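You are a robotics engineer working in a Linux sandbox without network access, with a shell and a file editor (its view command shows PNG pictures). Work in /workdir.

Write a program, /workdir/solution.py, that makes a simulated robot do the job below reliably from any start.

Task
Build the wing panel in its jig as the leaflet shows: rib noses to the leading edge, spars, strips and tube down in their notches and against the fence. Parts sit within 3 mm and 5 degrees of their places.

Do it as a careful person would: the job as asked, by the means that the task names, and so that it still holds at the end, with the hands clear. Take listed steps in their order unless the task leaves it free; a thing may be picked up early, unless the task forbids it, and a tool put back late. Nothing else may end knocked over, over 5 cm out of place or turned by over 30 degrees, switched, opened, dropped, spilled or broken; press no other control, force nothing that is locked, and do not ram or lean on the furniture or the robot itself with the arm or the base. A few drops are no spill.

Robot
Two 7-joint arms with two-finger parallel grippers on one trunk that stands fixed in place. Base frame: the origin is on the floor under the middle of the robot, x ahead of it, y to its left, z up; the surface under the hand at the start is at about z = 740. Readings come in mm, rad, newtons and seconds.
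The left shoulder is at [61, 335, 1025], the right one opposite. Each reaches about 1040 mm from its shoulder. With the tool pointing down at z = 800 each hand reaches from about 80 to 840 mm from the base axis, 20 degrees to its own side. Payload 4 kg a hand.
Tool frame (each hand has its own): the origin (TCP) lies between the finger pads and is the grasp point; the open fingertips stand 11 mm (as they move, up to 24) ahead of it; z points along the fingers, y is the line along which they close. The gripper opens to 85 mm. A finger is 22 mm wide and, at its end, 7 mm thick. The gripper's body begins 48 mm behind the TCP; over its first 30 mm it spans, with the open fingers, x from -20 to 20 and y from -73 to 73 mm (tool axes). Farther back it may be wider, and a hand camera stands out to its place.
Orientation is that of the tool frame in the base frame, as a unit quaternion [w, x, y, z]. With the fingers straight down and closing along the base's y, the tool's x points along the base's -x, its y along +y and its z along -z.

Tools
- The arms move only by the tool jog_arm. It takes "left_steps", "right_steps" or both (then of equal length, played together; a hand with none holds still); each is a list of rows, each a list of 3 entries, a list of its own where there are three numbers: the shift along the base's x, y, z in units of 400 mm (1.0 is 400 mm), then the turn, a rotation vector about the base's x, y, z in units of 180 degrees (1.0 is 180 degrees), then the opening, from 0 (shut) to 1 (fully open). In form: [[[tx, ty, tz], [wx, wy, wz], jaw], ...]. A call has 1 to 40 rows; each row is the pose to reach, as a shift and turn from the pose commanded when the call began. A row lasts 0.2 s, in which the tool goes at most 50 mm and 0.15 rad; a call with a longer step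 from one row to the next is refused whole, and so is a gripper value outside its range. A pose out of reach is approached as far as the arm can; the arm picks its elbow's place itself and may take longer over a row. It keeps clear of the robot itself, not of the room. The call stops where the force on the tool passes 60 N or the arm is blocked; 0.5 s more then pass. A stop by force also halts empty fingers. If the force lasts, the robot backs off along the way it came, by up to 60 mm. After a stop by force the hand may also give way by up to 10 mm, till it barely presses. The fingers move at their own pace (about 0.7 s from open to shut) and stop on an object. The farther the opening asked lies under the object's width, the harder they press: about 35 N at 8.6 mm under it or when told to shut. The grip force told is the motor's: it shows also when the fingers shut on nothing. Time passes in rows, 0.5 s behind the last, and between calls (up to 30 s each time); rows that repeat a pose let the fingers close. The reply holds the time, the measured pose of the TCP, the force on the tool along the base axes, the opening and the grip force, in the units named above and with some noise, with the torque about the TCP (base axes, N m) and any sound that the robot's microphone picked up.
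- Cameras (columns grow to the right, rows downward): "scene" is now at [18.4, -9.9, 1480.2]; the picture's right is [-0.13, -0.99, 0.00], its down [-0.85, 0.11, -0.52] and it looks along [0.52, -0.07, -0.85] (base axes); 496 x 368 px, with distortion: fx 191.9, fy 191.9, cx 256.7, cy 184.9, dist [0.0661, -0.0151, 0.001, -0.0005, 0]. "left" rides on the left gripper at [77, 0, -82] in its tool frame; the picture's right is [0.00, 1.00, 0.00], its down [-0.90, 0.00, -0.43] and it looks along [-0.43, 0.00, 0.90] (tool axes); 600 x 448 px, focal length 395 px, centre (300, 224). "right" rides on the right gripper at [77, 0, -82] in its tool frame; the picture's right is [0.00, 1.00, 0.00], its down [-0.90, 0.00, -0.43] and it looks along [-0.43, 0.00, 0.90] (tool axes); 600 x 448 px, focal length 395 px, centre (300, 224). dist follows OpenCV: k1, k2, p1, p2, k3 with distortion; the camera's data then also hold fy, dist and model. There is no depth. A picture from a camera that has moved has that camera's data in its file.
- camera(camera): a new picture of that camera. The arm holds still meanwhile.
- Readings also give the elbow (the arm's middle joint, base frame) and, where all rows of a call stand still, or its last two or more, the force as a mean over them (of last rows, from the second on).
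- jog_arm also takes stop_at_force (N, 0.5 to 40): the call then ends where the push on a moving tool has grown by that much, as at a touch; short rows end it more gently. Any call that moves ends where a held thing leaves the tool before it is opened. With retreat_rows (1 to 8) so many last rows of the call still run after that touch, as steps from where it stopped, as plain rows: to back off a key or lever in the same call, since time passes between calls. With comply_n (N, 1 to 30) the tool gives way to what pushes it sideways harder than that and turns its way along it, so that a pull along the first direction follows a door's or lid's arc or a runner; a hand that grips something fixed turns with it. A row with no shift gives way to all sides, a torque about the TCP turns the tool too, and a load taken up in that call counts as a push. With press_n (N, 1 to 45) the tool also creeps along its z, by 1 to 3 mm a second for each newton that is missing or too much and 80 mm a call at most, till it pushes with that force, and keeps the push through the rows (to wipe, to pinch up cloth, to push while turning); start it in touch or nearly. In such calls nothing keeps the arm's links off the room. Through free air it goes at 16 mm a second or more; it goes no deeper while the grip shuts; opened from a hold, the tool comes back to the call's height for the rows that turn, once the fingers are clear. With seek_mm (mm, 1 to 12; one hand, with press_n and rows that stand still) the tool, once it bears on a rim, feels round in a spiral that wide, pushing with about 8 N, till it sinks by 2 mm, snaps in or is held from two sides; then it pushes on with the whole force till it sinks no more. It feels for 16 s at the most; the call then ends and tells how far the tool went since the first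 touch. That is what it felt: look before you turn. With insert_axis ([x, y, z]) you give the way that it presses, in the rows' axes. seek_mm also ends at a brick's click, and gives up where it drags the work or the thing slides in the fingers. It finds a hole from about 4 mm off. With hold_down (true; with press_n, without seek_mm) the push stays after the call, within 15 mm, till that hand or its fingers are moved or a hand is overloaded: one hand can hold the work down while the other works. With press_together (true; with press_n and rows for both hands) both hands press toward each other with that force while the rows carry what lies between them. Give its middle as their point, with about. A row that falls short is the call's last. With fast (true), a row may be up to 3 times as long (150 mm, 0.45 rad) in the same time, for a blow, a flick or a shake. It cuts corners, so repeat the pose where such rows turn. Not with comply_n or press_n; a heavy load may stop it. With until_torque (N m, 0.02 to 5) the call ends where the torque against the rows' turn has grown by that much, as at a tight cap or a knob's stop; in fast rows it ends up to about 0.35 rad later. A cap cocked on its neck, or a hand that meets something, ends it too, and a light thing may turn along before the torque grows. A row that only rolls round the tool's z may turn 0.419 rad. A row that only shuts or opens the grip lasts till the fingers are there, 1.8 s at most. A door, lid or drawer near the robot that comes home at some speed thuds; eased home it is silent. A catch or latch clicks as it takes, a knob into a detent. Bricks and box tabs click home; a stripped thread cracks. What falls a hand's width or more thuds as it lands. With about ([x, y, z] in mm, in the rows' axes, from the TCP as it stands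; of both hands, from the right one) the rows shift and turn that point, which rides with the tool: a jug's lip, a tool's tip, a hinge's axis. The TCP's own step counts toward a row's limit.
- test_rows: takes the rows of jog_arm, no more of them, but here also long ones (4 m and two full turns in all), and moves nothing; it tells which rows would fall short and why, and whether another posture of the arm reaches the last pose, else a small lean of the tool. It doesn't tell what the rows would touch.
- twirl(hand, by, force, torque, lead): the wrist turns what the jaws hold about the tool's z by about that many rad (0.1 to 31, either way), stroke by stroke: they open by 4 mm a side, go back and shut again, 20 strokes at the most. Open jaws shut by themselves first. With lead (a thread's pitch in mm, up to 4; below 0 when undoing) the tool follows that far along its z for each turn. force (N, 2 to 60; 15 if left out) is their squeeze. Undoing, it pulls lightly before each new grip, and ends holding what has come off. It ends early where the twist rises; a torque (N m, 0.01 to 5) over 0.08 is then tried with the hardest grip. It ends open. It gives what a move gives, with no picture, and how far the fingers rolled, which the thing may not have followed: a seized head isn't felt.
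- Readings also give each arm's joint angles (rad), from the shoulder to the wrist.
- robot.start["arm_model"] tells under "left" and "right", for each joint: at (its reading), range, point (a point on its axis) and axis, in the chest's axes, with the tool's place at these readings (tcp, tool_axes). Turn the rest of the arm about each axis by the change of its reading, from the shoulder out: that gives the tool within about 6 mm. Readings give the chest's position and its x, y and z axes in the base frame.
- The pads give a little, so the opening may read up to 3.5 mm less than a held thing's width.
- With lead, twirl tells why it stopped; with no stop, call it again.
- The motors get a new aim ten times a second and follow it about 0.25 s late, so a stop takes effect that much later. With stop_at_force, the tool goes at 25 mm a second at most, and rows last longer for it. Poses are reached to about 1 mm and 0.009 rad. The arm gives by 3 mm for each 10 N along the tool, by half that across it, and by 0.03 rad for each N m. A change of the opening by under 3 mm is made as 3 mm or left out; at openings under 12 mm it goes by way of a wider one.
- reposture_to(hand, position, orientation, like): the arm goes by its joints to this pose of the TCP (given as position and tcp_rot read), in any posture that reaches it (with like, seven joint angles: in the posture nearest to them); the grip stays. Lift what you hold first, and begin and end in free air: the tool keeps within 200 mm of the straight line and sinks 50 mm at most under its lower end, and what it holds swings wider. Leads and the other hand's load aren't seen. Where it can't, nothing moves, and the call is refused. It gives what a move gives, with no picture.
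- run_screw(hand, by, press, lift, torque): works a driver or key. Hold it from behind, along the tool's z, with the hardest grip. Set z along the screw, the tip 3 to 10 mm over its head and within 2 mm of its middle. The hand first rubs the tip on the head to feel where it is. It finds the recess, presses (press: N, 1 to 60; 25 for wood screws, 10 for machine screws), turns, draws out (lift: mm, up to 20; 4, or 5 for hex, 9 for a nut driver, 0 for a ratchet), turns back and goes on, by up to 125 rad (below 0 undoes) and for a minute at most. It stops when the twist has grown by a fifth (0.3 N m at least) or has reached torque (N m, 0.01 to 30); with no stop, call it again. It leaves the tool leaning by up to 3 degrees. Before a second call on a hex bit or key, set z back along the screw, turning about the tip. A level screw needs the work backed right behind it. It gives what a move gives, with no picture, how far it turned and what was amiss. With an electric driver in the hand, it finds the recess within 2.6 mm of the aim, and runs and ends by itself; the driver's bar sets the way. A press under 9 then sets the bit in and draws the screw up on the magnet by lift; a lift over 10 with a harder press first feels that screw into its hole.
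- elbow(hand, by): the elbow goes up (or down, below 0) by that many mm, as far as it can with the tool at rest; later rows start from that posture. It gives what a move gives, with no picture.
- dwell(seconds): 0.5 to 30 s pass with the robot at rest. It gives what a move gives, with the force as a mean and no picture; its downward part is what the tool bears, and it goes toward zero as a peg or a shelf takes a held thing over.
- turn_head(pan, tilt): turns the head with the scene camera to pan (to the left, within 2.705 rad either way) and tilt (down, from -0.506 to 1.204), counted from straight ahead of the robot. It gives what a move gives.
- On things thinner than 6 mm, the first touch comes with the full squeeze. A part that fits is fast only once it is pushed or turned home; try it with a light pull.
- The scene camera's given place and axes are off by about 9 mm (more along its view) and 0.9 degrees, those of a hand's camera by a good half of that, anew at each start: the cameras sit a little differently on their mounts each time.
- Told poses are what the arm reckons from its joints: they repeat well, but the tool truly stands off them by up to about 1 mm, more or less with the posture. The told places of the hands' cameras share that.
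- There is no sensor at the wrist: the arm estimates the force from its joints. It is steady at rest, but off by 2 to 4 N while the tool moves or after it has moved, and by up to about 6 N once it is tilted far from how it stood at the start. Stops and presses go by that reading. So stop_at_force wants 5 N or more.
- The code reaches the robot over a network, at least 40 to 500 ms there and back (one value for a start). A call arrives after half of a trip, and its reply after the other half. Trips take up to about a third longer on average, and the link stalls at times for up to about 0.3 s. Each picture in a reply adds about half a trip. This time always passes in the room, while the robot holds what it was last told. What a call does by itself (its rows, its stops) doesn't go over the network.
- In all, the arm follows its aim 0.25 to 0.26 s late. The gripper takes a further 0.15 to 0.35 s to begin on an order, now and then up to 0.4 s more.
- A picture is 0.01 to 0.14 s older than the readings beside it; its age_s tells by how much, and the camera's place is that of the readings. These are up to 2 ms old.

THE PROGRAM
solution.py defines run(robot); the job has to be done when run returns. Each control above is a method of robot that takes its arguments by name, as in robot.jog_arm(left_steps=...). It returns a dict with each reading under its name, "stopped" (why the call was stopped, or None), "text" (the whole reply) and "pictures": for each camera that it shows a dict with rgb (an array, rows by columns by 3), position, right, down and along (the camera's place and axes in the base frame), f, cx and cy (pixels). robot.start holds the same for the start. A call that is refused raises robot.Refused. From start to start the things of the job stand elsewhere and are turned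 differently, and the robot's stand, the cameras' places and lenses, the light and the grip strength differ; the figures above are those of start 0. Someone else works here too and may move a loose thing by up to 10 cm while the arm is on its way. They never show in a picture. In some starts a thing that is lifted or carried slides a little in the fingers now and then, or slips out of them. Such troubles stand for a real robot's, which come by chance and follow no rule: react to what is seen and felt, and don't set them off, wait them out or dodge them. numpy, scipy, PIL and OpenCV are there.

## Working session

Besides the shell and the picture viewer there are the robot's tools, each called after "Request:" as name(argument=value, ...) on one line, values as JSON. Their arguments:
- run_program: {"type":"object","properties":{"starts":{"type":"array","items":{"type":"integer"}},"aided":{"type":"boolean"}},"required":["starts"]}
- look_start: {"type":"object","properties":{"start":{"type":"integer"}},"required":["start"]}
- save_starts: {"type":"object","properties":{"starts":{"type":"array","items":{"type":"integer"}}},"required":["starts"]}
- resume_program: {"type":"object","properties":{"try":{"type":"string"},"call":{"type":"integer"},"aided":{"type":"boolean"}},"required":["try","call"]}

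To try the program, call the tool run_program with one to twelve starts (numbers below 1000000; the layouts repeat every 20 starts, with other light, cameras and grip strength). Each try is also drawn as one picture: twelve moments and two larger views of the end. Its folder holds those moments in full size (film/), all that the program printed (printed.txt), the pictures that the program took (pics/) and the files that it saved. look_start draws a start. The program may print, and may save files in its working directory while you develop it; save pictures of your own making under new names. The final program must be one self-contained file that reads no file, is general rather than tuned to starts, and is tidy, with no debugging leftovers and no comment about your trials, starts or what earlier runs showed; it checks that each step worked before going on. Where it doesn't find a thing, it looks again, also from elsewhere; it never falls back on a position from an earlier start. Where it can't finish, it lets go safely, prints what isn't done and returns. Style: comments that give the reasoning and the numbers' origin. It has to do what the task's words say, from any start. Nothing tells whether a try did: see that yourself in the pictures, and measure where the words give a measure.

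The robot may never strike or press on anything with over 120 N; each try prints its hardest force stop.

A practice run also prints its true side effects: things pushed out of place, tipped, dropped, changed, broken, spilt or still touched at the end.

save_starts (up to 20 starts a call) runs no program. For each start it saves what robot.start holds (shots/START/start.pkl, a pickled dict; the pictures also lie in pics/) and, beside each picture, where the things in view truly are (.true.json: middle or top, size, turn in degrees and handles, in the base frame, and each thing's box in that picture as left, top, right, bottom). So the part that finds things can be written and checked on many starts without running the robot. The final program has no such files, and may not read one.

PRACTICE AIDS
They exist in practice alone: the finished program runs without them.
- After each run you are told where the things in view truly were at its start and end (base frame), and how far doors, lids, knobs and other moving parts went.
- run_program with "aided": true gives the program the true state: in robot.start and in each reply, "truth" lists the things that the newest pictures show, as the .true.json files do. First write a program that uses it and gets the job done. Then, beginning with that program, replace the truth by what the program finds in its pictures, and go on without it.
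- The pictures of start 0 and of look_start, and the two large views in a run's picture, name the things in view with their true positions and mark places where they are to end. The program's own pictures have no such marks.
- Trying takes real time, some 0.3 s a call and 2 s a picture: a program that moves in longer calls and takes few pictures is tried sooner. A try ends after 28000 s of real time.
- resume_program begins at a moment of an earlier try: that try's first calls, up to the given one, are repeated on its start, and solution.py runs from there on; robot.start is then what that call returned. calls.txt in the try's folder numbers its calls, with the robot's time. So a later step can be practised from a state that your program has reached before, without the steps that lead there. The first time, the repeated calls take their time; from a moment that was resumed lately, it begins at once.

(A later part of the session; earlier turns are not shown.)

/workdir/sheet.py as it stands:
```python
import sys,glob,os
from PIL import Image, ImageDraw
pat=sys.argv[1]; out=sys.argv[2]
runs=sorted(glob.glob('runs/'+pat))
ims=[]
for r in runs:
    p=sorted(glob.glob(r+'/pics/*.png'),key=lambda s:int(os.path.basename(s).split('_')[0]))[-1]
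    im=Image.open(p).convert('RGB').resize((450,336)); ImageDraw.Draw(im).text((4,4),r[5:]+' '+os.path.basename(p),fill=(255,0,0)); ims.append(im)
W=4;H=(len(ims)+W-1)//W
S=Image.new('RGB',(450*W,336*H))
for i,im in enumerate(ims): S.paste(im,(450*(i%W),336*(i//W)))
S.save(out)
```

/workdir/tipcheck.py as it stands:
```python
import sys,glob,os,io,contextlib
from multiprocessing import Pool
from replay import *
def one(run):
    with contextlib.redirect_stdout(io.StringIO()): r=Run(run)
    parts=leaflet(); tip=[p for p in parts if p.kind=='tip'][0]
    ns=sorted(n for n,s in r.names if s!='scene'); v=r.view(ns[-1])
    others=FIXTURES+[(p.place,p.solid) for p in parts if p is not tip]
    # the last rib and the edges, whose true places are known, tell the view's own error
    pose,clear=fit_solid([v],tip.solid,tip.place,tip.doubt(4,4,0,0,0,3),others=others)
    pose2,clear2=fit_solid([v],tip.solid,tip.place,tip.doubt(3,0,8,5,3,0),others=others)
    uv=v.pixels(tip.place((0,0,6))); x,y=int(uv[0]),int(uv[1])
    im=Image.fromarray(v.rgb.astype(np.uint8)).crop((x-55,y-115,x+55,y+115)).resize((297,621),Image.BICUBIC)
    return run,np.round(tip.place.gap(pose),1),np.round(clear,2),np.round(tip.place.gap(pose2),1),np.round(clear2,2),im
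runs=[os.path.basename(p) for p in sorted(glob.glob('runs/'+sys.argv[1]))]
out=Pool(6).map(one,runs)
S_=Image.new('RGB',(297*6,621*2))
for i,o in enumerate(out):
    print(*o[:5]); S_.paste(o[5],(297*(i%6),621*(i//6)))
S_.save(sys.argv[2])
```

Request:
run_program(starts=[245,246,247,248,249,250,251,252,253,254,255,256])

```text
start 245: the program ran to its end; ended at 1488 s after 776 calls; force stops 0; side effects: none; picture: runs/037_start245/film.png
truly, at the start (base frame, mm): plywood rib middle [405.0, -322.0, 769.0], turned -91.0 degrees; plywood rib middle [407.0, -184.0, 769.0], turned -91.0 degrees; plywood rib middle [406.0, -253.0, 769.0], turned -91.0 degrees; balsa rib middle [408.0, -161.0, 769.0], turned -91.0 degrees; balsa rib middle [407.0, -207.0, 769.0], turned -91.0 degrees; balsa rib middle [407.0, -230.0, 769.0], turned -91.0 degrees; balsa rib middle [406.0, -276.0, 769.0], turned -91.0 degrees; balsa rib middle [406.0, -299.0, 769.0], turned -91.0 degrees; balsa rib middle [405.0, -345.0, 769.0], turned -91.0 degrees; trailing edge middle [480.0, 492.0, 756.0], turned 14.0 degrees; leading edge middle [491.0, 451.0, 759.0], turned 14.0 degrees; carbon strip middle [499.0, 420.0, 755.0], turned 14.0 degrees; spruce spar middle [506.0, 392.0, 756.0], turned 14.0 degrees; carbon strip middle [513.0, 364.0, 755.0], turned 14.0 degrees; spruce spar middle [520.0, 336.0, 756.0], turned 14.0 degrees; brass joiner tube middle [319.0, 174.0, 744.0], turned -27.0 degrees
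truly, at the end (base frame, mm): plywood rib middle [506.0, 175.0, 775.0], turned -90.0 degrees; plywood rib middle [506.0, 255.0, 775.0], turned -90.0 degrees; plywood rib middle [506.0, 215.0, 775.0], turned -90.0 degrees; balsa rib middle [506.0, 135.0, 775.0], turned -90.0 degrees; balsa rib middle [506.0, 95.0, 775.0], turned -90.0 degrees; balsa rib middle [506.0, -25.0, 775.0], turned -90.0 degrees; balsa rib middle [506.0, 55.0, 775.0], turned -90.0 degrees; balsa rib middle [506.0, -65.0, 775.0], turned -90.0 degrees; trailing edge middle [418.0, 96.0, 766.0], turned -90.0 degrees; leading edge middle [588.0, 96.0, 769.0], turned -90.0 degrees; carbon strip middle [468.0, 96.0, 778.0], turned -90.0 degrees; spruce spar middle [533.0, 96.0, 785.0], turned -90.0 degrees; carbon strip middle [561.0, 96.0, 782.0], turned -90.0 degrees; spruce spar middle [533.0, 96.0, 766.0], turned -90.0 degrees; brass joiner tube middle [505.0, 211.0, 779.0], turned -90.0 degrees; wing tip middle [499.0, -88.0, 768.0], turned -90.0 degrees
rib 2: it slipped out of the fingers
rib 3: it slipped out of the fingers
trailing edge: it slipped out of the fingers

start 246: the program ran to its end; ended at 3125 s after 1386 calls; force stops 0; side effects: none; picture: runs/037_start246/film.png
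truly, at the start (base frame, mm): plywood rib middle [663.0, -550.0, 769.0], turned -117.0 degrees; plywood rib middle [726.0, -427.0, 769.0], turned -117.0 degrees; plywood rib middle [694.0, -489.0, 769.0], turned -117.0 degrees; balsa rib middle [737.0, -407.0, 769.0], turned -117.0 degrees; balsa rib middle [716.0, -448.0, 769.0], turned -117.0 degrees; balsa rib middle [705.0, -468.0, 769.0], turned -117.0 degrees; balsa rib middle [684.0, -509.0, 769.0], turned -117.0 degrees; balsa rib middle [673.0, -530.0, 769.0], turned -117.0 degrees; balsa rib middle [652.0, -570.0, 769.0], turned -117.0 degrees; trailing edge middle [627.0, 304.0, 756.0], turned -1.0 degrees; leading edge middle [626.0, 262.0, 759.0], turned -1.0 degrees; carbon strip middle [626.0, 230.0, 755.0], turned -1.0 degrees; spruce spar middle [625.0, 201.0, 756.0], turned -1.0 degrees; carbon strip middle [625.0, 172.0, 755.0], turned -1.0 degrees; spruce spar middle [625.0, 143.0, 756.0], turned -1.0 degrees; brass joiner tube middle [485.0, -60.0, 744.0], turned 118.0 degrees
truly, at the end (base frame, mm): plywood rib middle [656.0, -25.0, 775.0], turned -90.0 degrees; plywood rib middle [656.0, 55.0, 775.0], turned -90.0 degrees; plywood rib middle [656.0, 15.0, 775.0], turned -90.0 degrees; balsa rib middle [656.0, -65.0, 775.0], turned -90.0 degrees; balsa rib middle [656.0, -185.0, 775.0], turned -90.0 degrees; balsa rib middle [656.0, -105.0, 775.0], turned -90.0 degrees; balsa rib middle [656.0, -225.0, 775.0], turned -90.0 degrees; balsa rib middle [656.0, -265.0, 775.0], turned -90.0 degrees; balsa rib middle [656.0, -145.0, 775.0], turned -90.0 degrees; trailing edge middle [568.0, -104.0, 766.0], turned -90.0 degrees; leading edge middle [738.0, -104.0, 769.0], turned -90.0 degrees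; carbon strip middle [618.0, -104.0, 778.0], turned -90.0 degrees; spruce spar middle [683.0, -104.0, 785.0], turned -90.0 degrees; carbon strip middle [711.0, -104.0, 782.0], turned -90.0 degrees; spruce spar middle [683.0, -104.0, 766.0], turned -90.0 degrees; brass joiner tube middle [655.0, 11.0, 779.0], turned 90.0 degrees
lower spar: it slipped out of the fingers
rib 2: it slipped out of the fingers
rib 3: it slipped out of the fingers
rib 3: the right arm did not get there: it fell short
rib 3: the right arm did not get there: it fell short
rib 3: the right arm did not get there: it fell short
rib 3: it no longer lies where it was
rib 3: the fingers meet something on the way to it

start 247: the program ran to its end; ended at 1343 s after 661 calls; force stops 0; side effects: none; picture: runs/037_start247/film.png
truly, at the start (base frame, mm): plywood rib middle [596.0, -392.0, 769.0], turned -96.0 degrees; plywood rib middle [612.0, -255.0, 769.0], turned -96.0 degrees; plywood rib middle [604.0, -324.0, 769.0], turned -96.0 degrees; balsa rib middle [614.0, -232.0, 769.0], turned -96.0 degrees; balsa rib middle [609.0, -278.0, 769.0], turned -96.0 degrees; balsa rib middle [606.0, -301.0, 769.0], turned -96.0 degrees; balsa rib middle [601.0, -346.0, 769.0], turned -96.0 degrees; balsa rib middle [599.0, -369.0, 769.0], turned -96.0 degrees; balsa rib middle [594.0, -415.0, 769.0], turned -96.0 degrees; trailing edge middle [626.0, 438.0, 756.0], turned -2.0 degrees; leading edge middle [625.0, 396.0, 759.0], turned -2.0 degrees; carbon strip middle [623.0, 364.0, 755.0], turned -2.0 degrees; spruce spar middle [622.0, 335.0, 756.0], turned -2.0 degrees; carbon strip middle [621.0, 307.0, 755.0], turned -2.0 degrees; spruce spar middle [620.0, 278.0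, 756.0], turned -2.0 degrees; brass joiner tube middle [458.0, 190.0, 744.0], turned -78.0 degrees
truly, at the end (base frame, mm): plywood rib middle [656.0, 125.0, 775.0], turned -90.0 degrees; plywood rib middle [656.0, 205.0, 775.0], turned -90.0 degrees; plywood rib middle [656.0, 166.0, 775.0], turned -90.0 degrees; balsa rib middle [656.0, 85.0, 775.0], turned -90.0 degrees; balsa rib middle [656.0, 46.0, 775.0], turned -90.0 degrees; balsa rib middle [656.0, -75.0, 775.0], turned -90.0 degrees; balsa rib middle [656.0, -115.0, 775.0], turned -90.0 degrees; balsa rib middle [656.0, 5.0, 775.0], turned -90.0 degrees; balsa rib middle [656.0, -35.0, 775.0], turned -90.0 degrees; trailing edge middle [568.0, 46.0, 766.0], turned -90.0 degrees; leading edge middle [738.0, 46.0, 769.0], turned -90.0 degrees; carbon strip middle [618.0, 46.0, 778.0], turned -90.0 degrees; spruce spar middle [683.0, 46.0, 785.0], turned -90.0 degrees; carbon strip middle [711.0, 46.0, 782.0], turned -90.0 degrees; spruce spar middle [683.0, 46.0, 766.0], turned -90.0 degrees; brass joiner tube middle [655.0, 161.0, 779.0], turned -90.0 degrees

start 248: the program ran to its end; ended at 1526 s after 659 calls; force stops 0; side effects: none; picture: runs/037_start248/film.png
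truly, at the start (base frame, mm): plywood rib middle [502.0, -459.0, 769.0], turned -79.0 degrees; plywood rib middle [476.0, -323.0, 769.0], turned -79.0 degrees; plywood rib middle [489.0, -391.0, 769.0], turned -79.0 degrees; balsa rib middle [472.0, -301.0, 769.0], turned -79.0 degrees; balsa rib middle [481.0, -346.0, 769.0], turned -79.0 degrees; balsa rib middle [485.0, -369.0, 769.0], turned -79.0 degrees; balsa rib middle [494.0, -414.0, 769.0], turned -79.0 degrees; balsa rib middle [498.0, -436.0, 769.0], turned -79.0 degrees; balsa rib middle [507.0, -482.0, 769.0], turned -79.0 degrees; trailing edge middle [460.0, 410.0, 756.0], turned -3.0 degrees; leading edge middle [458.0, 368.0, 759.0], turned -3.0 degrees; carbon strip middle [456.0, 336.0, 755.0], turned -3.0 degrees; spruce spar middle [454.0, 307.0, 756.0], turned -3.0 degrees; carbon strip middle [452.0, 278.0, 755.0], turned -3.0 degrees; spruce spar middle [451.0, 250.0, 756.0], turned -3.0 degrees; brass joiner tube middle [308.0, 148.0, 744.0], turned 22.0 degrees
truly, at the end (base frame, mm): plywood rib middle [506.0, 155.0, 775.0], turned -90.0 degrees; plywood rib middle [506.0, 115.0, 775.0], turned -90.0 degrees; plywood rib middle [506.0, 75.0, 775.0], turned -90.0 degrees; balsa rib middle [506.0, 35.0, 775.0], turned -90.0 degrees; balsa rib middle [506.0, -5.0, 775.0], turned -90.0 degrees; balsa rib middle [506.0, -165.0, 775.0], turned -90.0 degrees; balsa rib middle [506.0, -45.0, 775.0], turned -90.0 degrees; balsa rib middle [506.0, -85.0, 775.0], turned -90.0 degrees; balsa rib middle [506.0, -125.0, 775.0], turned -90.0 degrees; trailing edge middle [418.0, -4.0, 766.0], turned -90.0 degrees; leading edge middle [588.0, -4.0, 769.0], turned -90.0 degrees; carbon strip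 middle [468.0, -4.0, 778.0], turned -90.0 degrees; spruce spar middle [533.0, -4.0, 785.0], turned -90.0 degrees; carbon strip middle [561.0, -4.0, 782.0], turned -90.0 degrees; spruce spar middle [533.0, -4.0, 766.0], turned -90.0 degrees; brass joiner tube middle [505.0, 111.0, 779.0], turned -90.0 degrees

start 249: the program ran to its end; ended at 1292 s after 662 calls; force stops 0; side effects: none; picture: runs/037_start249/film.png
truly, at the start (base frame, mm): plywood rib middle [496.0, -539.0, 769.0], turned -103.0 degrees; plywood rib middle [526.0, -404.0, 769.0], turned -103.0 degrees; plywood rib middle [511.0, -472.0, 769.0], turned -103.0 degrees; balsa rib middle [531.0, -382.0, 769.0], turned -103.0 degrees; balsa rib middle [521.0, -427.0, 769.0], turned -103.0 degrees; balsa rib middle [516.0, -449.0, 769.0], turned -103.0 degrees; balsa rib middle [506.0, -494.0, 769.0], turned -103.0 degrees; balsa rib middle [501.0, -517.0, 769.0], turned -103.0 degrees; balsa rib middle [490.0, -561.0, 769.0], turned -103.0 degrees; trailing edge middle [601.0, 298.0, 756.0], turned -9.0 degrees; leading edge middle [594.0, 257.0, 759.0], turned -9.0 degrees; carbon strip middle [589.0, 225.0, 755.0], turned -9.0 degrees; spruce spar middle [584.0, 196.0, 756.0], turned -9.0 degrees; carbon strip middle [580.0, 168.0, 755.0], turned -9.0 degrees; spruce spar middle [575.0, 139.0, 756.0], turned -9.0 degrees; brass joiner tube middle [415.0, -22.0, 744.0], turned 146.0 degrees
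truly, at the end (base frame, mm): plywood rib middle [606.0, 15.0, 775.0], turned -90.0 degrees; plywood rib middle [606.0, 55.0, 775.0], turned -90.0 degrees; plywood rib middle [606.0, -25.0, 775.0], turned -90.0 degrees; balsa rib middle [606.0, -65.0, 775.0], turned -90.0 degrees; balsa rib middle [606.0, -105.0, 775.0], turned -90.0 degrees; balsa rib middle [606.0, -145.0, 775.0], turned -90.0 degrees; balsa rib middle [606.0, -185.0, 775.0], turned -90.0 degrees; balsa rib middle [606.0, -225.0, 775.0], turned -90.0 degrees; balsa rib middle [606.0, -265.0, 775.0], turned -90.0 degrees; trailing edge middle [518.0, -104.0, 766.0], turned -90.0 degrees; leading edge middle [688.0, -104.0, 769.0], turned -90.0 degrees; carbon strip middle [567.0, -104.0, 778.0], turned -90.0 degrees; spruce spar middle [633.0, -104.0, 785.0], turned -90.0 degrees; carbon strip middle [661.0, -104.0, 782.0], turned -90.0 degrees; spruce spar middle [633.0, -104.0, 766.0], turned -90.0 degrees; brass joiner tube middle [605.0, 11.0, 779.0], turned 90.0 degrees

start 250: the program ran to its end; ended at 2032 s after 954 calls; force stops 0; side effects: none; picture: runs/037_start250/film.png
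truly, at the start (base frame, mm): plywood rib middle [577.0, -476.0, 769.0], turned -90.0 degrees; plywood rib middle [576.0, -338.0, 769.0], turned -90.0 degrees; plywood rib middle [577.0, -407.0, 769.0], turned -90.0 degrees; balsa rib middle [576.0, -315.0, 769.0], turned -90.0 degrees; balsa rib middle [576.0, -361.0, 769.0], turned -90.0 degrees; balsa rib middle [576.0, -384.0, 769.0], turned -90.0 degrees; balsa rib middle [577.0, -430.0, 769.0], turned -90.0 degrees; balsa rib middle [577.0, -453.0, 769.0], turned -90.0 degrees; balsa rib middle [577.0, -499.0, 769.0], turned -90.0 degrees; trailing edge middle [592.0, 352.0, 756.0], turned -3.0 degrees; leading edge middle [590.0, 310.0, 759.0], turned -3.0 degrees; carbon strip middle [589.0, 278.0, 755.0], turned -3.0 degrees; spruce spar middle [588.0, 249.0, 756.0], turned -3.0 degrees; carbon strip middle [586.0, 220.0, 755.0], turned -3.0 degrees; spruce spar middle [585.0, 191.0, 756.0], turned -3.0 degrees; brass joiner tube middle [480.0, 31.0, 744.0], turned 46.0 degrees
truly, at the end (base frame, mm): plywood rib middle [657.0, 25.0, 775.0], turned -90.0 degrees; plywood rib middle [657.0, 65.0, 775.0], turned -90.0 degrees; plywood rib middle [657.0, 105.0, 775.0], turned -90.0 degrees; balsa rib middle [656.0, -15.0, 775.0], turned -90.0 degrees; balsa rib middle [656.0, -55.0, 775.0], turned -90.0 degrees; balsa rib middle [657.0, -134.0, 775.0], turned -90.0 degrees; balsa rib middle [657.0, -215.0, 775.0], turned -90.0 degrees; balsa rib middle [657.0, -94.0, 775.0], turned -90.0 degrees; balsa rib middle [657.0, -174.0, 775.0], turned -90.0 degrees; trailing edge middle [568.0, -54.0, 766.0], turned -90.0 degrees; leading edge middle [738.0, -54.0, 769.0], turned -90.0 degrees; carbon strip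 middle [619.0, -54.0, 778.0], turned -90.0 degrees; spruce spar middle [684.0, -54.0, 785.0], turned -90.0 degrees; carbon strip middle [711.0, -54.0, 782.0], turned -90.0 degrees; spruce spar middle [683.0, -54.0, 766.0], turned -90.0 degrees; brass joiner tube middle [656.0, 61.0, 779.0], turned -90.0 degrees
joiner tube: it no longer lies where it was
wing tip: the fingers shut to 28.1 mm, not 31.1

start 251: the program ran to its end; ended at 1358 s after 689 calls; force stops 0; side effects: none; picture: runs/037_start251/film.png
truly, at the start (base frame, mm): plywood rib middle [636.0, -436.0, 769.0], turned -66.0 degrees; plywood rib middle [580.0, -310.0, 769.0], turned -66.0 degrees; plywood rib middle [608.0, -373.0, 769.0], turned -66.0 degrees; balsa rib middle [571.0, -289.0, 769.0], turned -66.0 degrees; balsa rib middle [590.0, -331.0, 769.0], turned -66.0 degrees; balsa rib middle [599.0, -352.0, 769.0], turned -66.0 degrees; balsa rib middle [618.0, -394.0, 769.0], turned -66.0 degrees; balsa rib middle [627.0, -415.0, 769.0], turned -66.0 degrees; balsa rib middle [646.0, -457.0, 769.0], turned -66.0 degrees; trailing edge middle [575.0, 405.0, 756.0], turned 0.0 degrees; leading edge middle [575.0, 363.0, 759.0], turned 0.0 degrees; carbon strip middle [575.0, 331.0, 755.0], turned 0.0 degrees; spruce spar middle [574.0, 302.0, 756.0], turned 0.0 degrees; carbon strip middle [574.0, 273.0, 755.0], turned 0.0 degrees; spruce spar middle [574.0, 244.0, 756.0], turned 0.0 degrees; brass joiner tube middle [447.0, -86.0, 744.0], turned 117.0 degrees
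truly, at the end (base frame, mm): plywood rib middle [606.0, 75.0, 775.0], turned -90.0 degrees; plywood rib middle [606.0, 115.0, 775.0], turned -90.0 degrees; plywood rib middle [606.0, 155.0, 775.0], turned -90.0 degrees; balsa rib middle [606.0, 35.0, 775.0], turned -90.0 degrees; balsa rib middle [606.0, -5.0, 775.0], turned -90.0 degrees; balsa rib middle [606.0, -85.0, 775.0], turned -90.0 degrees; balsa rib middle [606.0, -45.0, 775.0], turned -90.0 degrees; balsa rib middle [606.0, -125.0, 775.0], turned -90.0 degrees; balsa rib middle [606.0, -165.0, 775.0], turned -90.0 degrees; trailing edge middle [518.0, -4.0, 766.0], turned -90.0 degrees; leading edge middle [688.0, -4.0, 769.0], turned -90.0 degrees; carbon strip middle [568.0, -4.0, 778.0], turned -90.0 degrees; spruce spar middle [633.0, -4.0, 785.0], turned -90.0 degrees; carbon strip middle [661.0, -4.0, 782.0], turned -90.0 degrees; spruce spar middle [633.0, -4.0, 766.0], turned -90.0 degrees; brass joiner tube middle [605.0, 110.0, 779.0], turned 90.0 degrees
rib 1: it slipped out of the fingers
joiner tube: it slipped out of the fingers

start 252: the program ran to its end; ended at 1439 s after 728 calls; force stops 0; side effects: none; picture: runs/037_start252/film.png
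truly, at the start (base frame, mm): plywood rib middle [490.0, -419.0, 769.0], turned -105.0 degrees; plywood rib middle [526.0, -285.0, 769.0], turned -105.0 degrees; plywood rib middle [508.0, -352.0, 769.0], turned -105.0 degrees; balsa rib middle [532.0, -263.0, 769.0], turned -105.0 degrees; balsa rib middle [520.0, -307.0, 769.0], turned -105.0 degrees; balsa rib middle [514.0, -330.0, 769.0], turned -105.0 degrees; balsa rib middle [502.0, -374.0, 769.0], turned -105.0 degrees; balsa rib middle [496.0, -396.0, 769.0], turned -105.0 degrees; balsa rib middle [484.0, -441.0, 769.0], turned -105.0 degrees; trailing edge middle [439.0, 459.0, 756.0], turned 5.0 degrees; leading edge middle [443.0, 417.0, 759.0], turned 5.0 degrees; carbon strip middle [445.0, 386.0, 755.0], turned 5.0 degrees; spruce spar middle [448.0, 357.0, 756.0], turned 5.0 degrees; carbon strip middle [450.0, 328.0, 755.0], turned 5.0 degrees; spruce spar middle [452.0, 299.0, 756.0], turned 5.0 degrees; brass joiner tube middle [309.0, 139.0, 744.0], turned 35.0 degrees
truly, at the end (base frame, mm): plywood rib middle [506.0, 165.0, 775.0], turned -90.0 degrees; plywood rib middle [506.0, 205.0, 775.0], turned -90.0 degrees; plywood rib middle [506.0, 125.0, 775.0], turned -90.0 degrees; balsa rib middle [506.0, 85.0, 775.0], turned -90.0 degrees; balsa rib middle [506.0, -35.0, 775.0], turned -90.0 degrees; balsa rib middle [506.0, -75.0, 775.0], turned -90.0 degrees; balsa rib middle [506.0, -115.0, 775.0], turned -90.0 degrees; balsa rib middle [506.0, 45.0, 775.0], turned -90.0 degrees; balsa rib middle [506.0, 5.0, 775.0], turned -90.0 degrees; trailing edge middle [418.0, 46.0, 766.0], turned -90.0 degrees; leading edge middle [588.0, 46.0, 769.0], turned -90.0 degrees; carbon strip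 middle [468.0, 46.0, 778.0], turned -90.0 degrees; spruce spar middle [533.0, 46.0, 785.0], turned -90.0 degrees; carbon strip middle [561.0, 46.0, 782.0], turned -90.0 degrees; spruce spar middle [533.0, 46.0, 766.0], turned -90.0 degrees; brass joiner tube middle [505.0, 161.0, 779.0], turned -90.0 degrees
rib 6: it slipped out of the fingers

start 253: the program ran to its end; ended at 1277 s after 662 calls; force stops 0; side effects: none; picture: runs/037_start253/film.png
truly, at the start (base frame, mm): plywood rib middle [673.0, -363.0, 769.0], turned -86.0 degrees; plywood rib middle [663.0, -226.0, 769.0], turned -86.0 degrees; plywood rib middle [668.0, -295.0, 769.0], turned -86.0 degrees; balsa rib middle [661.0, -203.0, 769.0], turned -86.0 degrees; balsa rib middle [664.0, -249.0, 769.0], turned -86.0 degrees; balsa rib middle [666.0, -272.0, 769.0], turned -86.0 degrees; balsa rib middle [669.0, -317.0, 769.0], turned -86.0 degrees; balsa rib middle [671.0, -340.0, 769.0], turned -86.0 degrees; balsa rib middle [674.0, -386.0, 769.0], turned -86.0 degrees; trailing edge middle [570.0, 437.0, 756.0], turned 5.0 degrees; leading edge middle [573.0, 395.0, 759.0], turned 5.0 degrees; carbon strip middle [576.0, 363.0, 755.0], turned 5.0 degrees; spruce spar middle [578.0, 334.0, 756.0], turned 5.0 degrees; carbon strip middle [581.0, 305.0, 755.0], turned 5.0 degrees; spruce spar middle [583.0, 277.0, 756.0], turned 5.0 degrees; brass joiner tube middle [417.0, 107.0, 744.0], turned -25.0 degrees
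truly, at the end (base frame, mm): plywood rib middle [606.0, 125.0, 775.0], turned -90.0 degrees; plywood rib middle [606.0, 205.0, 775.0], turned -90.0 degrees; plywood rib middle [606.0, 165.0, 775.0], turned -90.0 degrees; balsa rib middle [606.0, 85.0, 775.0], turned -90.0 degrees; balsa rib middle [607.0, -35.0, 775.0], turned -90.0 degrees; balsa rib middle [606.0, 45.0, 775.0], turned -90.0 degrees; balsa rib middle [607.0, -75.0, 775.0], turned -90.0 degrees; balsa rib middle [607.0, -115.0, 775.0], turned -90.0 degrees; balsa rib middle [607.0, 5.0, 775.0], turned -90.0 degrees; trailing edge middle [518.0, 46.0, 766.0], turned -90.0 degrees; leading edge middle [688.0, 46.0, 769.0], turned -90.0 degrees; carbon strip middle [568.0, 46.0, 778.0], turned -90.0 degrees; spruce spar middle [633.0, 46.0, 785.0], turned -90.0 degrees; carbon strip middle [661.0, 46.0, 782.0], turned -90.0 degrees; spruce spar middle [633.0, 46.0, 766.0], turned -90.0 degrees; brass joiner tube middle [605.0, 161.0, 779.0], turned -90.0 degrees

start 254: the program ran to its end; ended at 1428 s after 661 calls; force stops 0; side effects: none; picture: runs/037_start254/film.png
truly, at the start (base frame, mm): plywood rib middle [508.0, -550.0, 769.0], turned -91.0 degrees; plywood rib middle [511.0, -412.0, 769.0], turned -91.0 degrees; plywood rib middle [509.0, -481.0, 769.0], turned -91.0 degrees; balsa rib middle [511.0, -389.0, 769.0], turned -91.0 degrees; balsa rib middle [510.0, -435.0, 769.0], turned -91.0 degrees; balsa rib middle [510.0, -458.0, 769.0], turned -91.0 degrees; balsa rib middle [509.0, -504.0, 769.0], turned -91.0 degrees; balsa rib middle [508.0, -527.0, 769.0], turned -91.0 degrees; balsa rib middle [507.0, -573.0, 769.0], turned -91.0 degrees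; trailing edge middle [454.0, 312.0, 756.0], turned 6.0 degrees; leading edge middle [458.0, 271.0, 759.0], turned 6.0 degrees; carbon strip middle [462.0, 239.0, 755.0], turned 6.0 degrees; spruce spar middle [465.0, 210.0, 756.0], turned 6.0 degrees; carbon strip middle [468.0, 181.0, 755.0], turned 6.0 degrees; spruce spar middle [471.0, 152.0, 756.0], turned 6.0 degrees; brass joiner tube middle [278.0, -14.0, 744.0], turned -98.0 degrees
truly, at the end (base frame, mm): plywood rib middle [506.0, 15.0, 775.0], turned -90.0 degrees; plywood rib middle [506.0, 55.0, 775.0], turned -90.0 degrees; plywood rib middle [506.0, -25.0, 775.0], turned -90.0 degrees; balsa rib middle [506.0, -65.0, 775.0], turned -90.0 degrees; balsa rib middle [506.0, -105.0, 775.0], turned -90.0 degrees; balsa rib middle [506.0, -185.0, 775.0], turned -90.0 degrees; balsa rib middle [506.0, -145.0, 775.0], turned -90.0 degrees; balsa rib middle [506.0, -225.0, 775.0], turned -90.0 degrees; balsa rib middle [506.0, -265.0, 775.0], turned -90.0 degrees; trailing edge middle [418.0, -104.0, 766.0], turned -90.0 degrees; leading edge middle [588.0, -104.0, 769.0], turned -90.0 degrees; carbon strip middle [468.0, -104.0, 778.0], turned -90.0 degrees; spruce spar middle [533.0, -104.0, 785.0], turned -90.0 degrees; carbon strip middle [561.0, -104.0, 782.0], turned -90.0 degrees; spruce spar middle [533.0, -104.0, 766.0], turned -90.0 degrees; brass joiner tube middle [505.0, 11.0, 779.0], turned -90.0 degrees

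start 255: the program ran to its end; ended at 1361 s after 646 calls; force stops 0; side effects: none; picture: runs/037_start255/film.png
truly, at the start (base frame, mm): plywood rib middle [665.0, -453.0, 769.0], turned -98.0 degrees; plywood rib middle [683.0, -316.0, 769.0], turned -98.0 degrees; plywood rib middle [674.0, -385.0, 769.0], turned -98.0 degrees; balsa rib middle [686.0, -294.0, 769.0], turned -98.0 degrees; balsa rib middle [680.0, -339.0, 769.0], turned -98.0 degrees; balsa rib middle [677.0, -362.0, 769.0], turned -98.0 degrees; balsa rib middle [671.0, -408.0, 769.0], turned -98.0 degrees; balsa rib middle [668.0, -430.0, 769.0], turned -98.0 degrees; balsa rib middle [662.0, -476.0, 769.0], turned -98.0 degrees; trailing edge middle [693.0, 402.0, 756.0], turned 12.0 degrees; leading edge middle [702.0, 361.0, 759.0], turned 12.0 degrees; carbon strip middle [709.0, 330.0, 755.0], turned 12.0 degrees; spruce spar middle [714.0, 301.0, 756.0], turned 12.0 degrees; carbon strip middle [720.0, 273.0, 755.0], turned 12.0 degrees; spruce spar middle [726.0, 244.0, 756.0], turned 12.0 degrees; brass joiner tube middle [476.0, 113.0, 744.0], turned 131.0 degrees
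truly, at the end (base frame, mm): plywood rib middle [656.0, 115.0, 775.0], turned -90.0 degrees; plywood rib middle [656.0, 155.0, 775.0], turned -90.0 degrees; plywood rib middle [656.0, 75.0, 775.0], turned -90.0 degrees; balsa rib middle [656.0, 35.0, 775.0], turned -90.0 degrees; balsa rib middle [656.0, -5.0, 775.0], turned -90.0 degrees; balsa rib middle [656.0, -45.0, 775.0], turned -90.0 degrees; balsa rib middle [657.0, -85.0, 775.0], turned -90.0 degrees; balsa rib middle [657.0, -125.0, 775.0], turned -90.0 degrees; balsa rib middle [657.0, -165.0, 775.0], turned -90.0 degrees; trailing edge middle [568.0, -4.0, 766.0], turned -90.0 degrees; leading edge middle [738.0, -4.0, 769.0], turned -90.0 degrees; carbon strip middle [618.0, -4.0, 778.0], turned -90.0 degrees; spruce spar middle [684.0, -4.0, 785.0], turned -90.0 degrees; carbon strip middle [711.0, -4.0, 782.0], turned -90.0 degrees; spruce spar middle [683.0, -4.0, 766.0], turned -90.0 degrees; brass joiner tube middle [655.0, 111.0, 779.0], turned 90.0 degrees

start 256: the program ran to its end; ended at 1292 s after 687 calls; force stops 0; side effects: none; picture: runs/037_start256/film.png
truly, at the start (base frame, mm): plywood rib middle [642.0, -462.0, 769.0], turned -91.0 degrees; plywood rib middle [645.0, -324.0, 769.0], turned -91.0 degrees; plywood rib middle [643.0, -393.0, 769.0], turned -91.0 degrees; balsa rib middle [645.0, -301.0, 769.0], turned -91.0 degrees; balsa rib middle [644.0, -347.0, 769.0], turned -91.0 degrees; balsa rib middle [644.0, -370.0, 769.0], turned -91.0 degrees; balsa rib middle [643.0, -416.0, 769.0], turned -91.0 degrees; balsa rib middle [642.0, -439.0, 769.0], turned -91.0 degrees; balsa rib middle [642.0, -485.0, 769.0], turned -91.0 degrees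; trailing edge middle [631.0, 427.0, 756.0], turned -3.0 degrees; leading edge middle [629.0, 385.0, 759.0], turned -3.0 degrees; carbon strip middle [627.0, 353.0, 755.0], turned -3.0 degrees; spruce spar middle [625.0, 324.0, 756.0], turned -3.0 degrees; carbon strip middle [624.0, 295.0, 755.0], turned -3.0 degrees; spruce spar middle [622.0, 266.0, 756.0], turned -3.0 degrees; brass joiner tube middle [478.0, 187.0, 744.0], turned -91.0 degrees
truly, at the end (base frame, mm): plywood rib middle [657.0, 155.0, 775.0], turned -90.0 degrees; plywood rib middle [657.0, 115.0, 775.0], turned -90.0 degrees; plywood rib middle [656.0, 75.0, 775.0], turned -90.0 degrees; balsa rib middle [656.0, 35.0, 775.0], turned -90.0 degrees; balsa rib middle [656.0, -5.0, 775.0], turned -90.0 degrees; balsa rib middle [656.0, -124.0, 775.0], turned -90.0 degrees; balsa rib middle [656.0, -45.0, 775.0], turned -90.0 degrees; balsa rib middle [656.0, -84.0, 775.0], turned -90.0 degrees; balsa rib middle [656.0, -165.0, 775.0], turned -90.0 degrees; trailing edge middle [568.0, -4.0, 766.0], turned -90.0 degrees; leading edge middle [738.0, -4.0, 769.0], turned -90.0 degrees; carbon strip middle [618.0, -4.0, 778.0], turned -90.0 degrees; spruce spar middle [683.0, -4.0, 785.0], turned -90.0 degrees; carbon strip middle [711.0, -4.0, 782.0], turned -90.0 degrees; spruce spar middle [683.0, -4.0, 766.0], turned -90.0 degrees; brass joiner tube middle [655.0, 111.0, 779.0], turned -90.0 degrees
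```

```bash
cd /workdir && python tipcheck.py '037*' tips37.png; python sheet.py '037*' last37.png; ls runs/037_start246 runs/037_start246/film
```

```text
037_start245 [0.2 0.9 0.  0.  0.  0.4] [0.69 0.6 ] [ 4.4 -0.2 -4.9 -2.1 -1.3  0. ] [0.73 0.64]
037_start246 [0.5 0.1 0.  0.  0.  0. ] [0.59 0.56] [ 1.9  0.  -1.9  0.5 -0.1  0. ] [0.62 0.58]
037_start247 [ 0.5 -0.6  0.   0.   0.  -0.7] [0.63 0.53] [ 5.   0.  -1.3  2.3 -3.8  0. ] [0.5  0.37]
037_start248 [ 0.7 -1.2  0.   0.   0.   0. ] [0.62 0.6 ] [-3.1 -0.3  4.2  0.4  0.7  0. ] [0.57 0.56]
037_start249 [-0.3  1.   0.   0.   0.   0.3] [0.68 0.55] [ 4.5 -0.5 -4.6 -4.3 -2.   0.1] [0.73 0.64]
037_start250 [ 0.4 -0.8  0.   0.   0.  -0.2] [0.58 0.67] [ 0.5 -0.   0.2  3.2 -0.4 -0. ] [0.59 0.47]
037_start251 [-0.1  0.5  0.   0.   0.  -0.7] [0.64 0.56] [ 5.3 -0.1 -5.4 -1.1 -1.3  0. ] [0.56 0.47]
037_start252 [ 0.6 -0.   0.   0.   0.  -0.2] [0.61 0.66] [ 2.1  0.  -1.6  0.2 -0.3  0. ] [0.63 0.63]
037_start253 [ 0.7  0.3  0.   0.   0.  -0.3] [0.62 0.68] [ 3.3 -0.  -2.6 -0.8 -0.7  0. ] [0.66 0.6 ]
037_start254 [ 0.   1.4  0.   0.   0.  -0.3] [0.68 0.6 ] [ 2.7 -0.1 -2.3 -6.7 -0.7  0. ] [0.69 0.58]
037_start255 [0.8 0.4 0.  0.  0.  0. ] [0.63 0.63] [ 3.5 -0.1 -3.1 -1.2 -0.6  0. ] [0.72 0.69]
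037_start256 [-0.  -1.5  0.   0.   0.  -0.2] [0.7  0.64] [ 0.3 -0.1  2.1  5.4 -2.1 -0. ] [0.6  0.48]
runs/037_start246:
calls.txt
film
film.png
pics
printed.txt
solution.py

runs/037_start246/film:
00_0s.png
01_81s.png
02_135s.png
03_276s.png
04_441s.png
05_792s.png
06_993s.png
07_1372s.png
08_1695s.png
09_2328s.png
10_2722s.png
11_3125s.png
```

View /workdir/tips37.png

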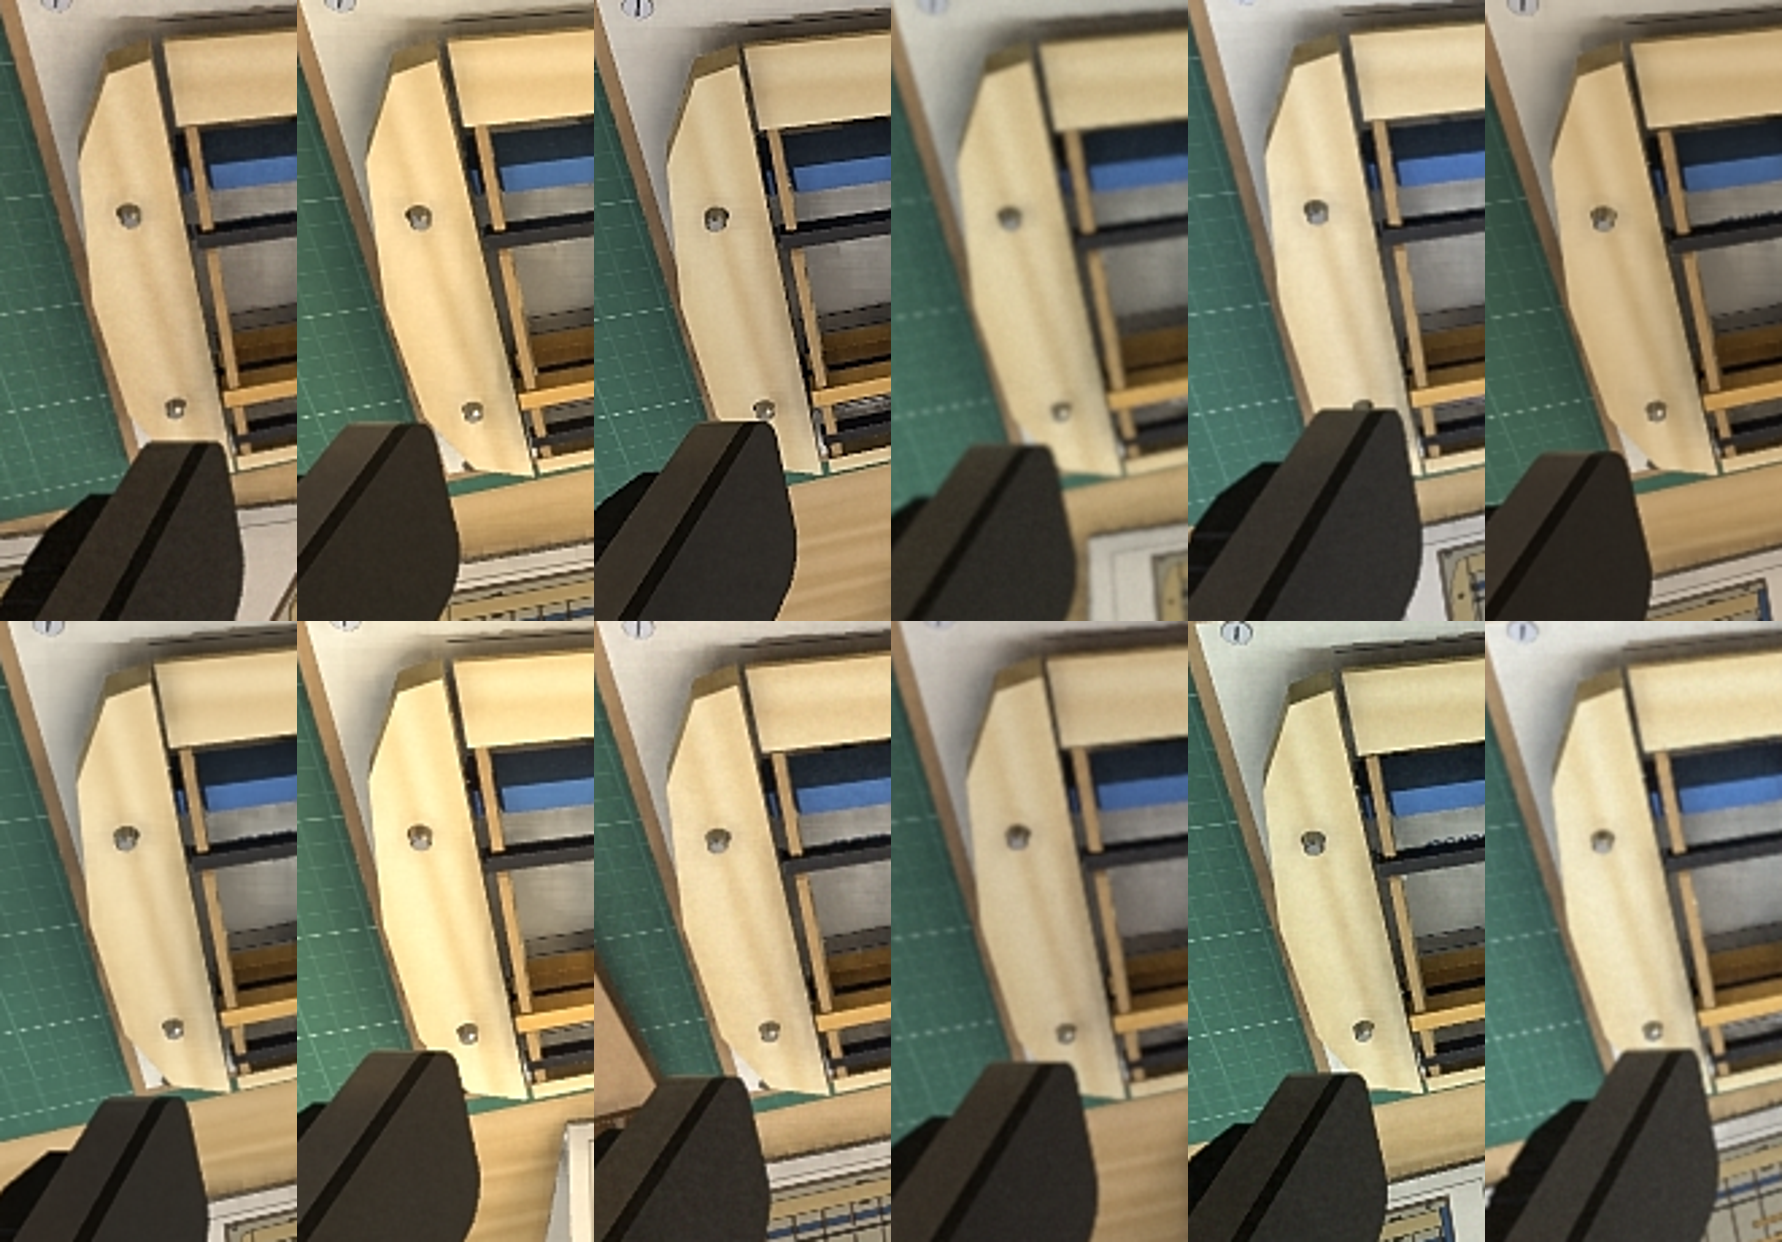

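View /workdir/last37.png

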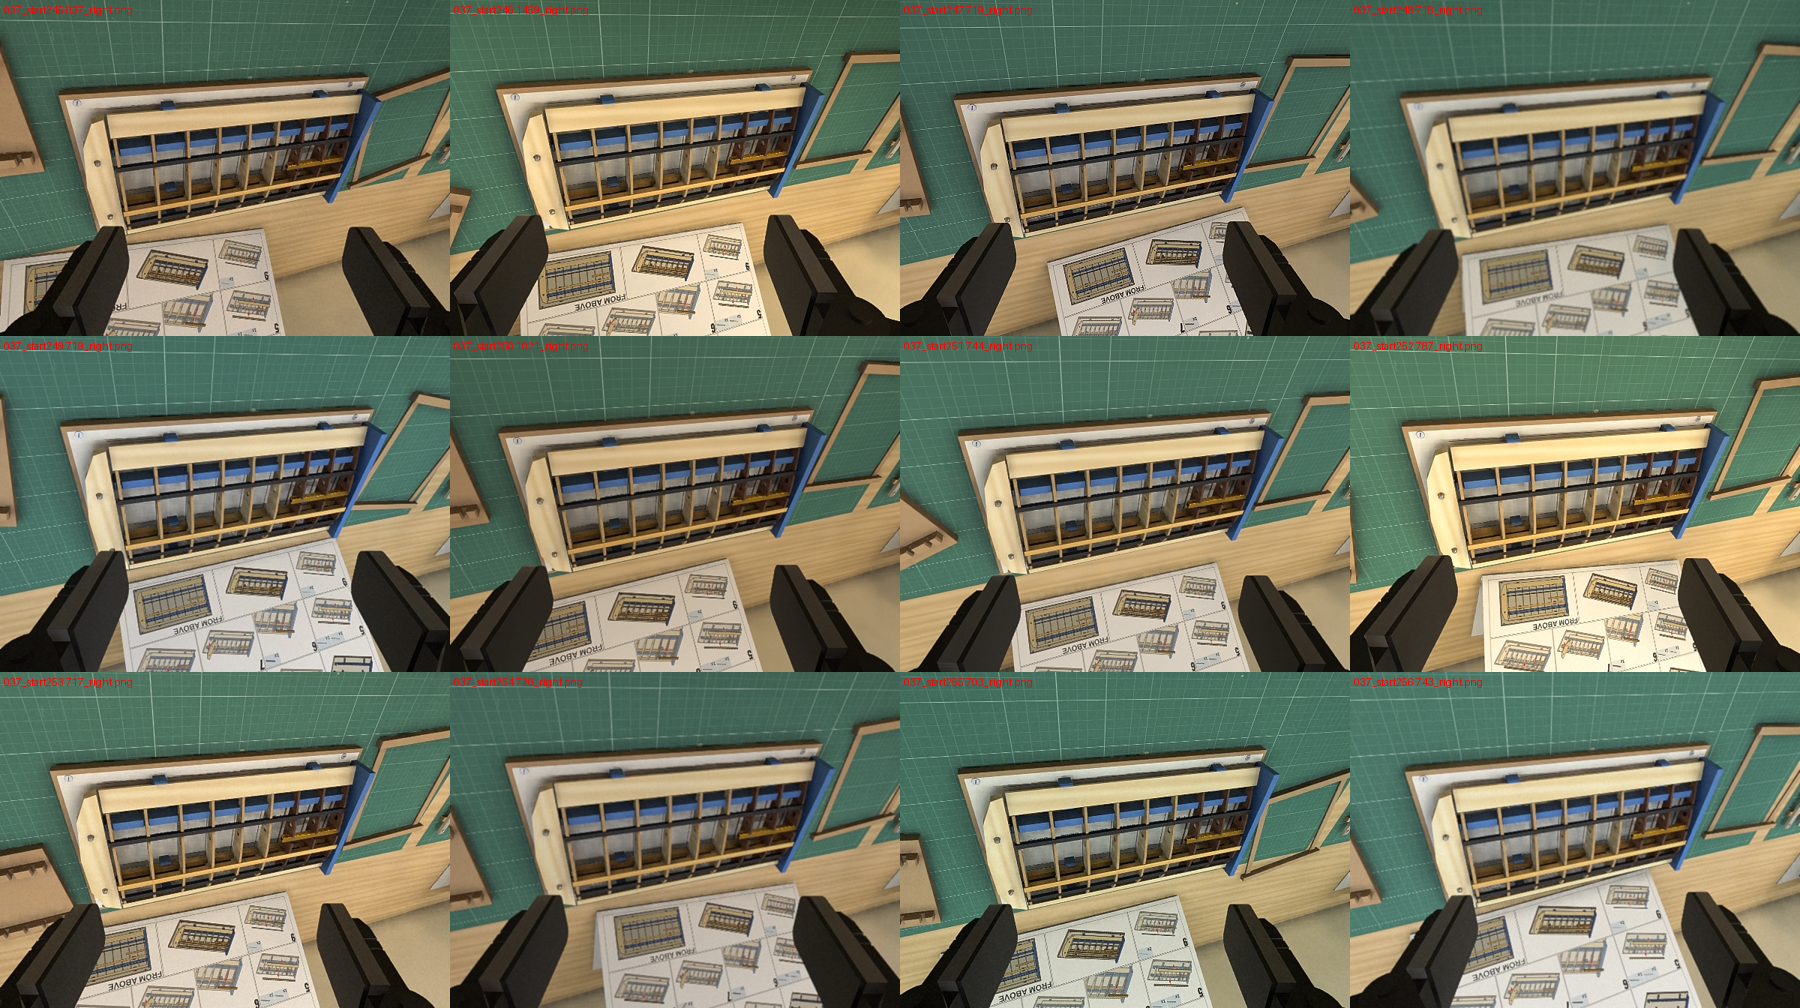

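View /workdir/runs/037_start246/film.png

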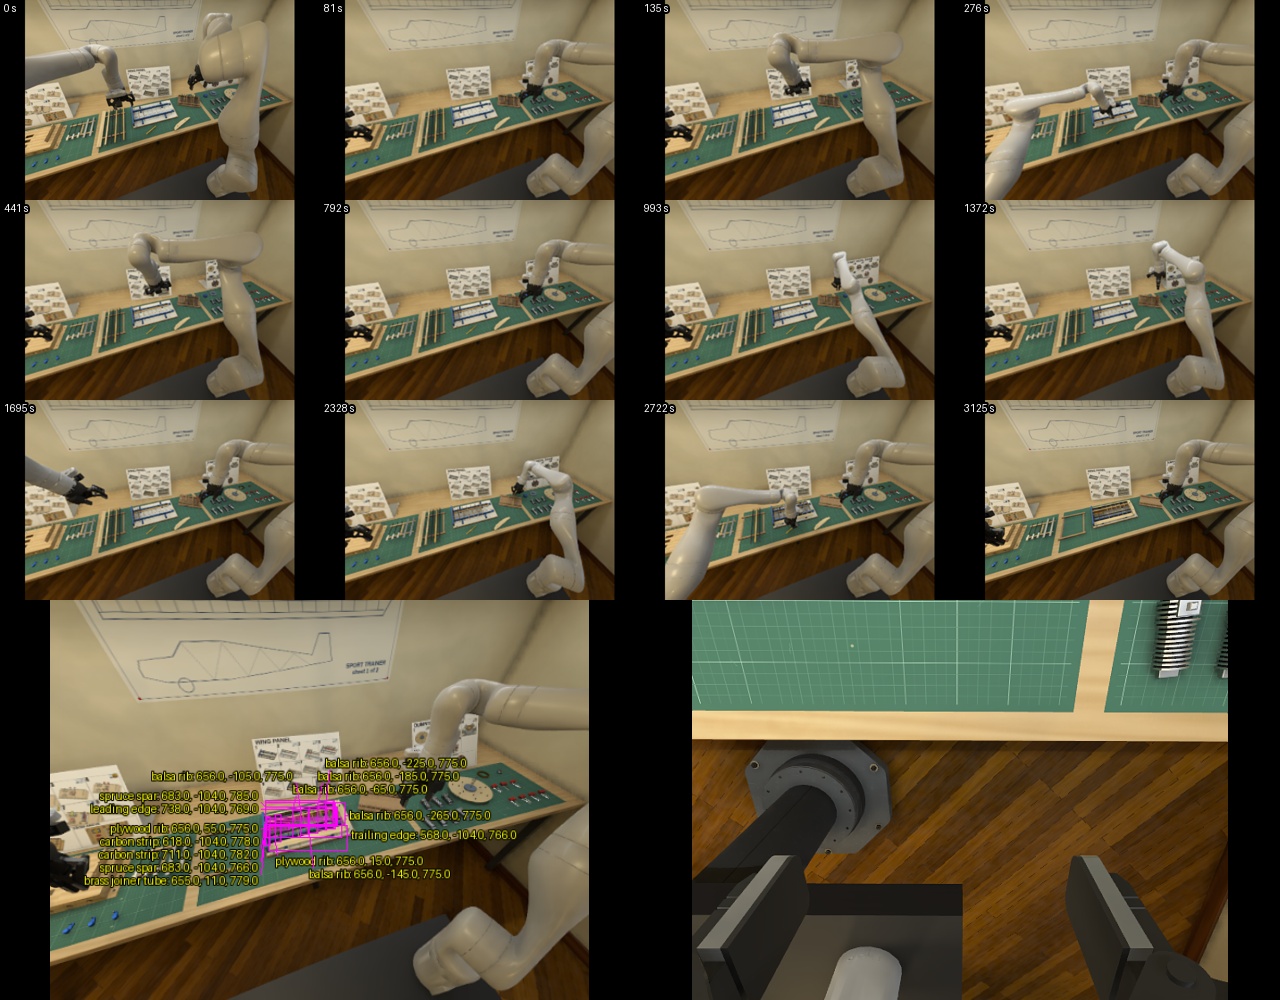

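```bash
cd /workdir && cmp solution.py runs/037_start246/solution.py && echo same; cat runs/037_start246/printed.txt; head -5 runs/037_start246/calls.txt | cut -c1-300; grep -n -i "short\|stopp\|left the" runs/037_start246/calls.txt | cut -c1-220 | head -40
```

```text
same
lower spar: it slipped out of the fingers
rib 2: it slipped out of the fingers
rib 3: it slipped out of the fingers
rib 3: the right arm did not get there: it fell short
rib 3: the right arm did not get there: it fell short
rib 3: the right arm did not get there: it fell short
rib 3: it no longer lies where it was
rib 3: the fingers meet something on the way to it
1 9.2 s reposture_to
2 17.4 s reposture_to
3 17.8 s camera
4 23.4 s reposture_to
5 24.8 s jog_arm
```

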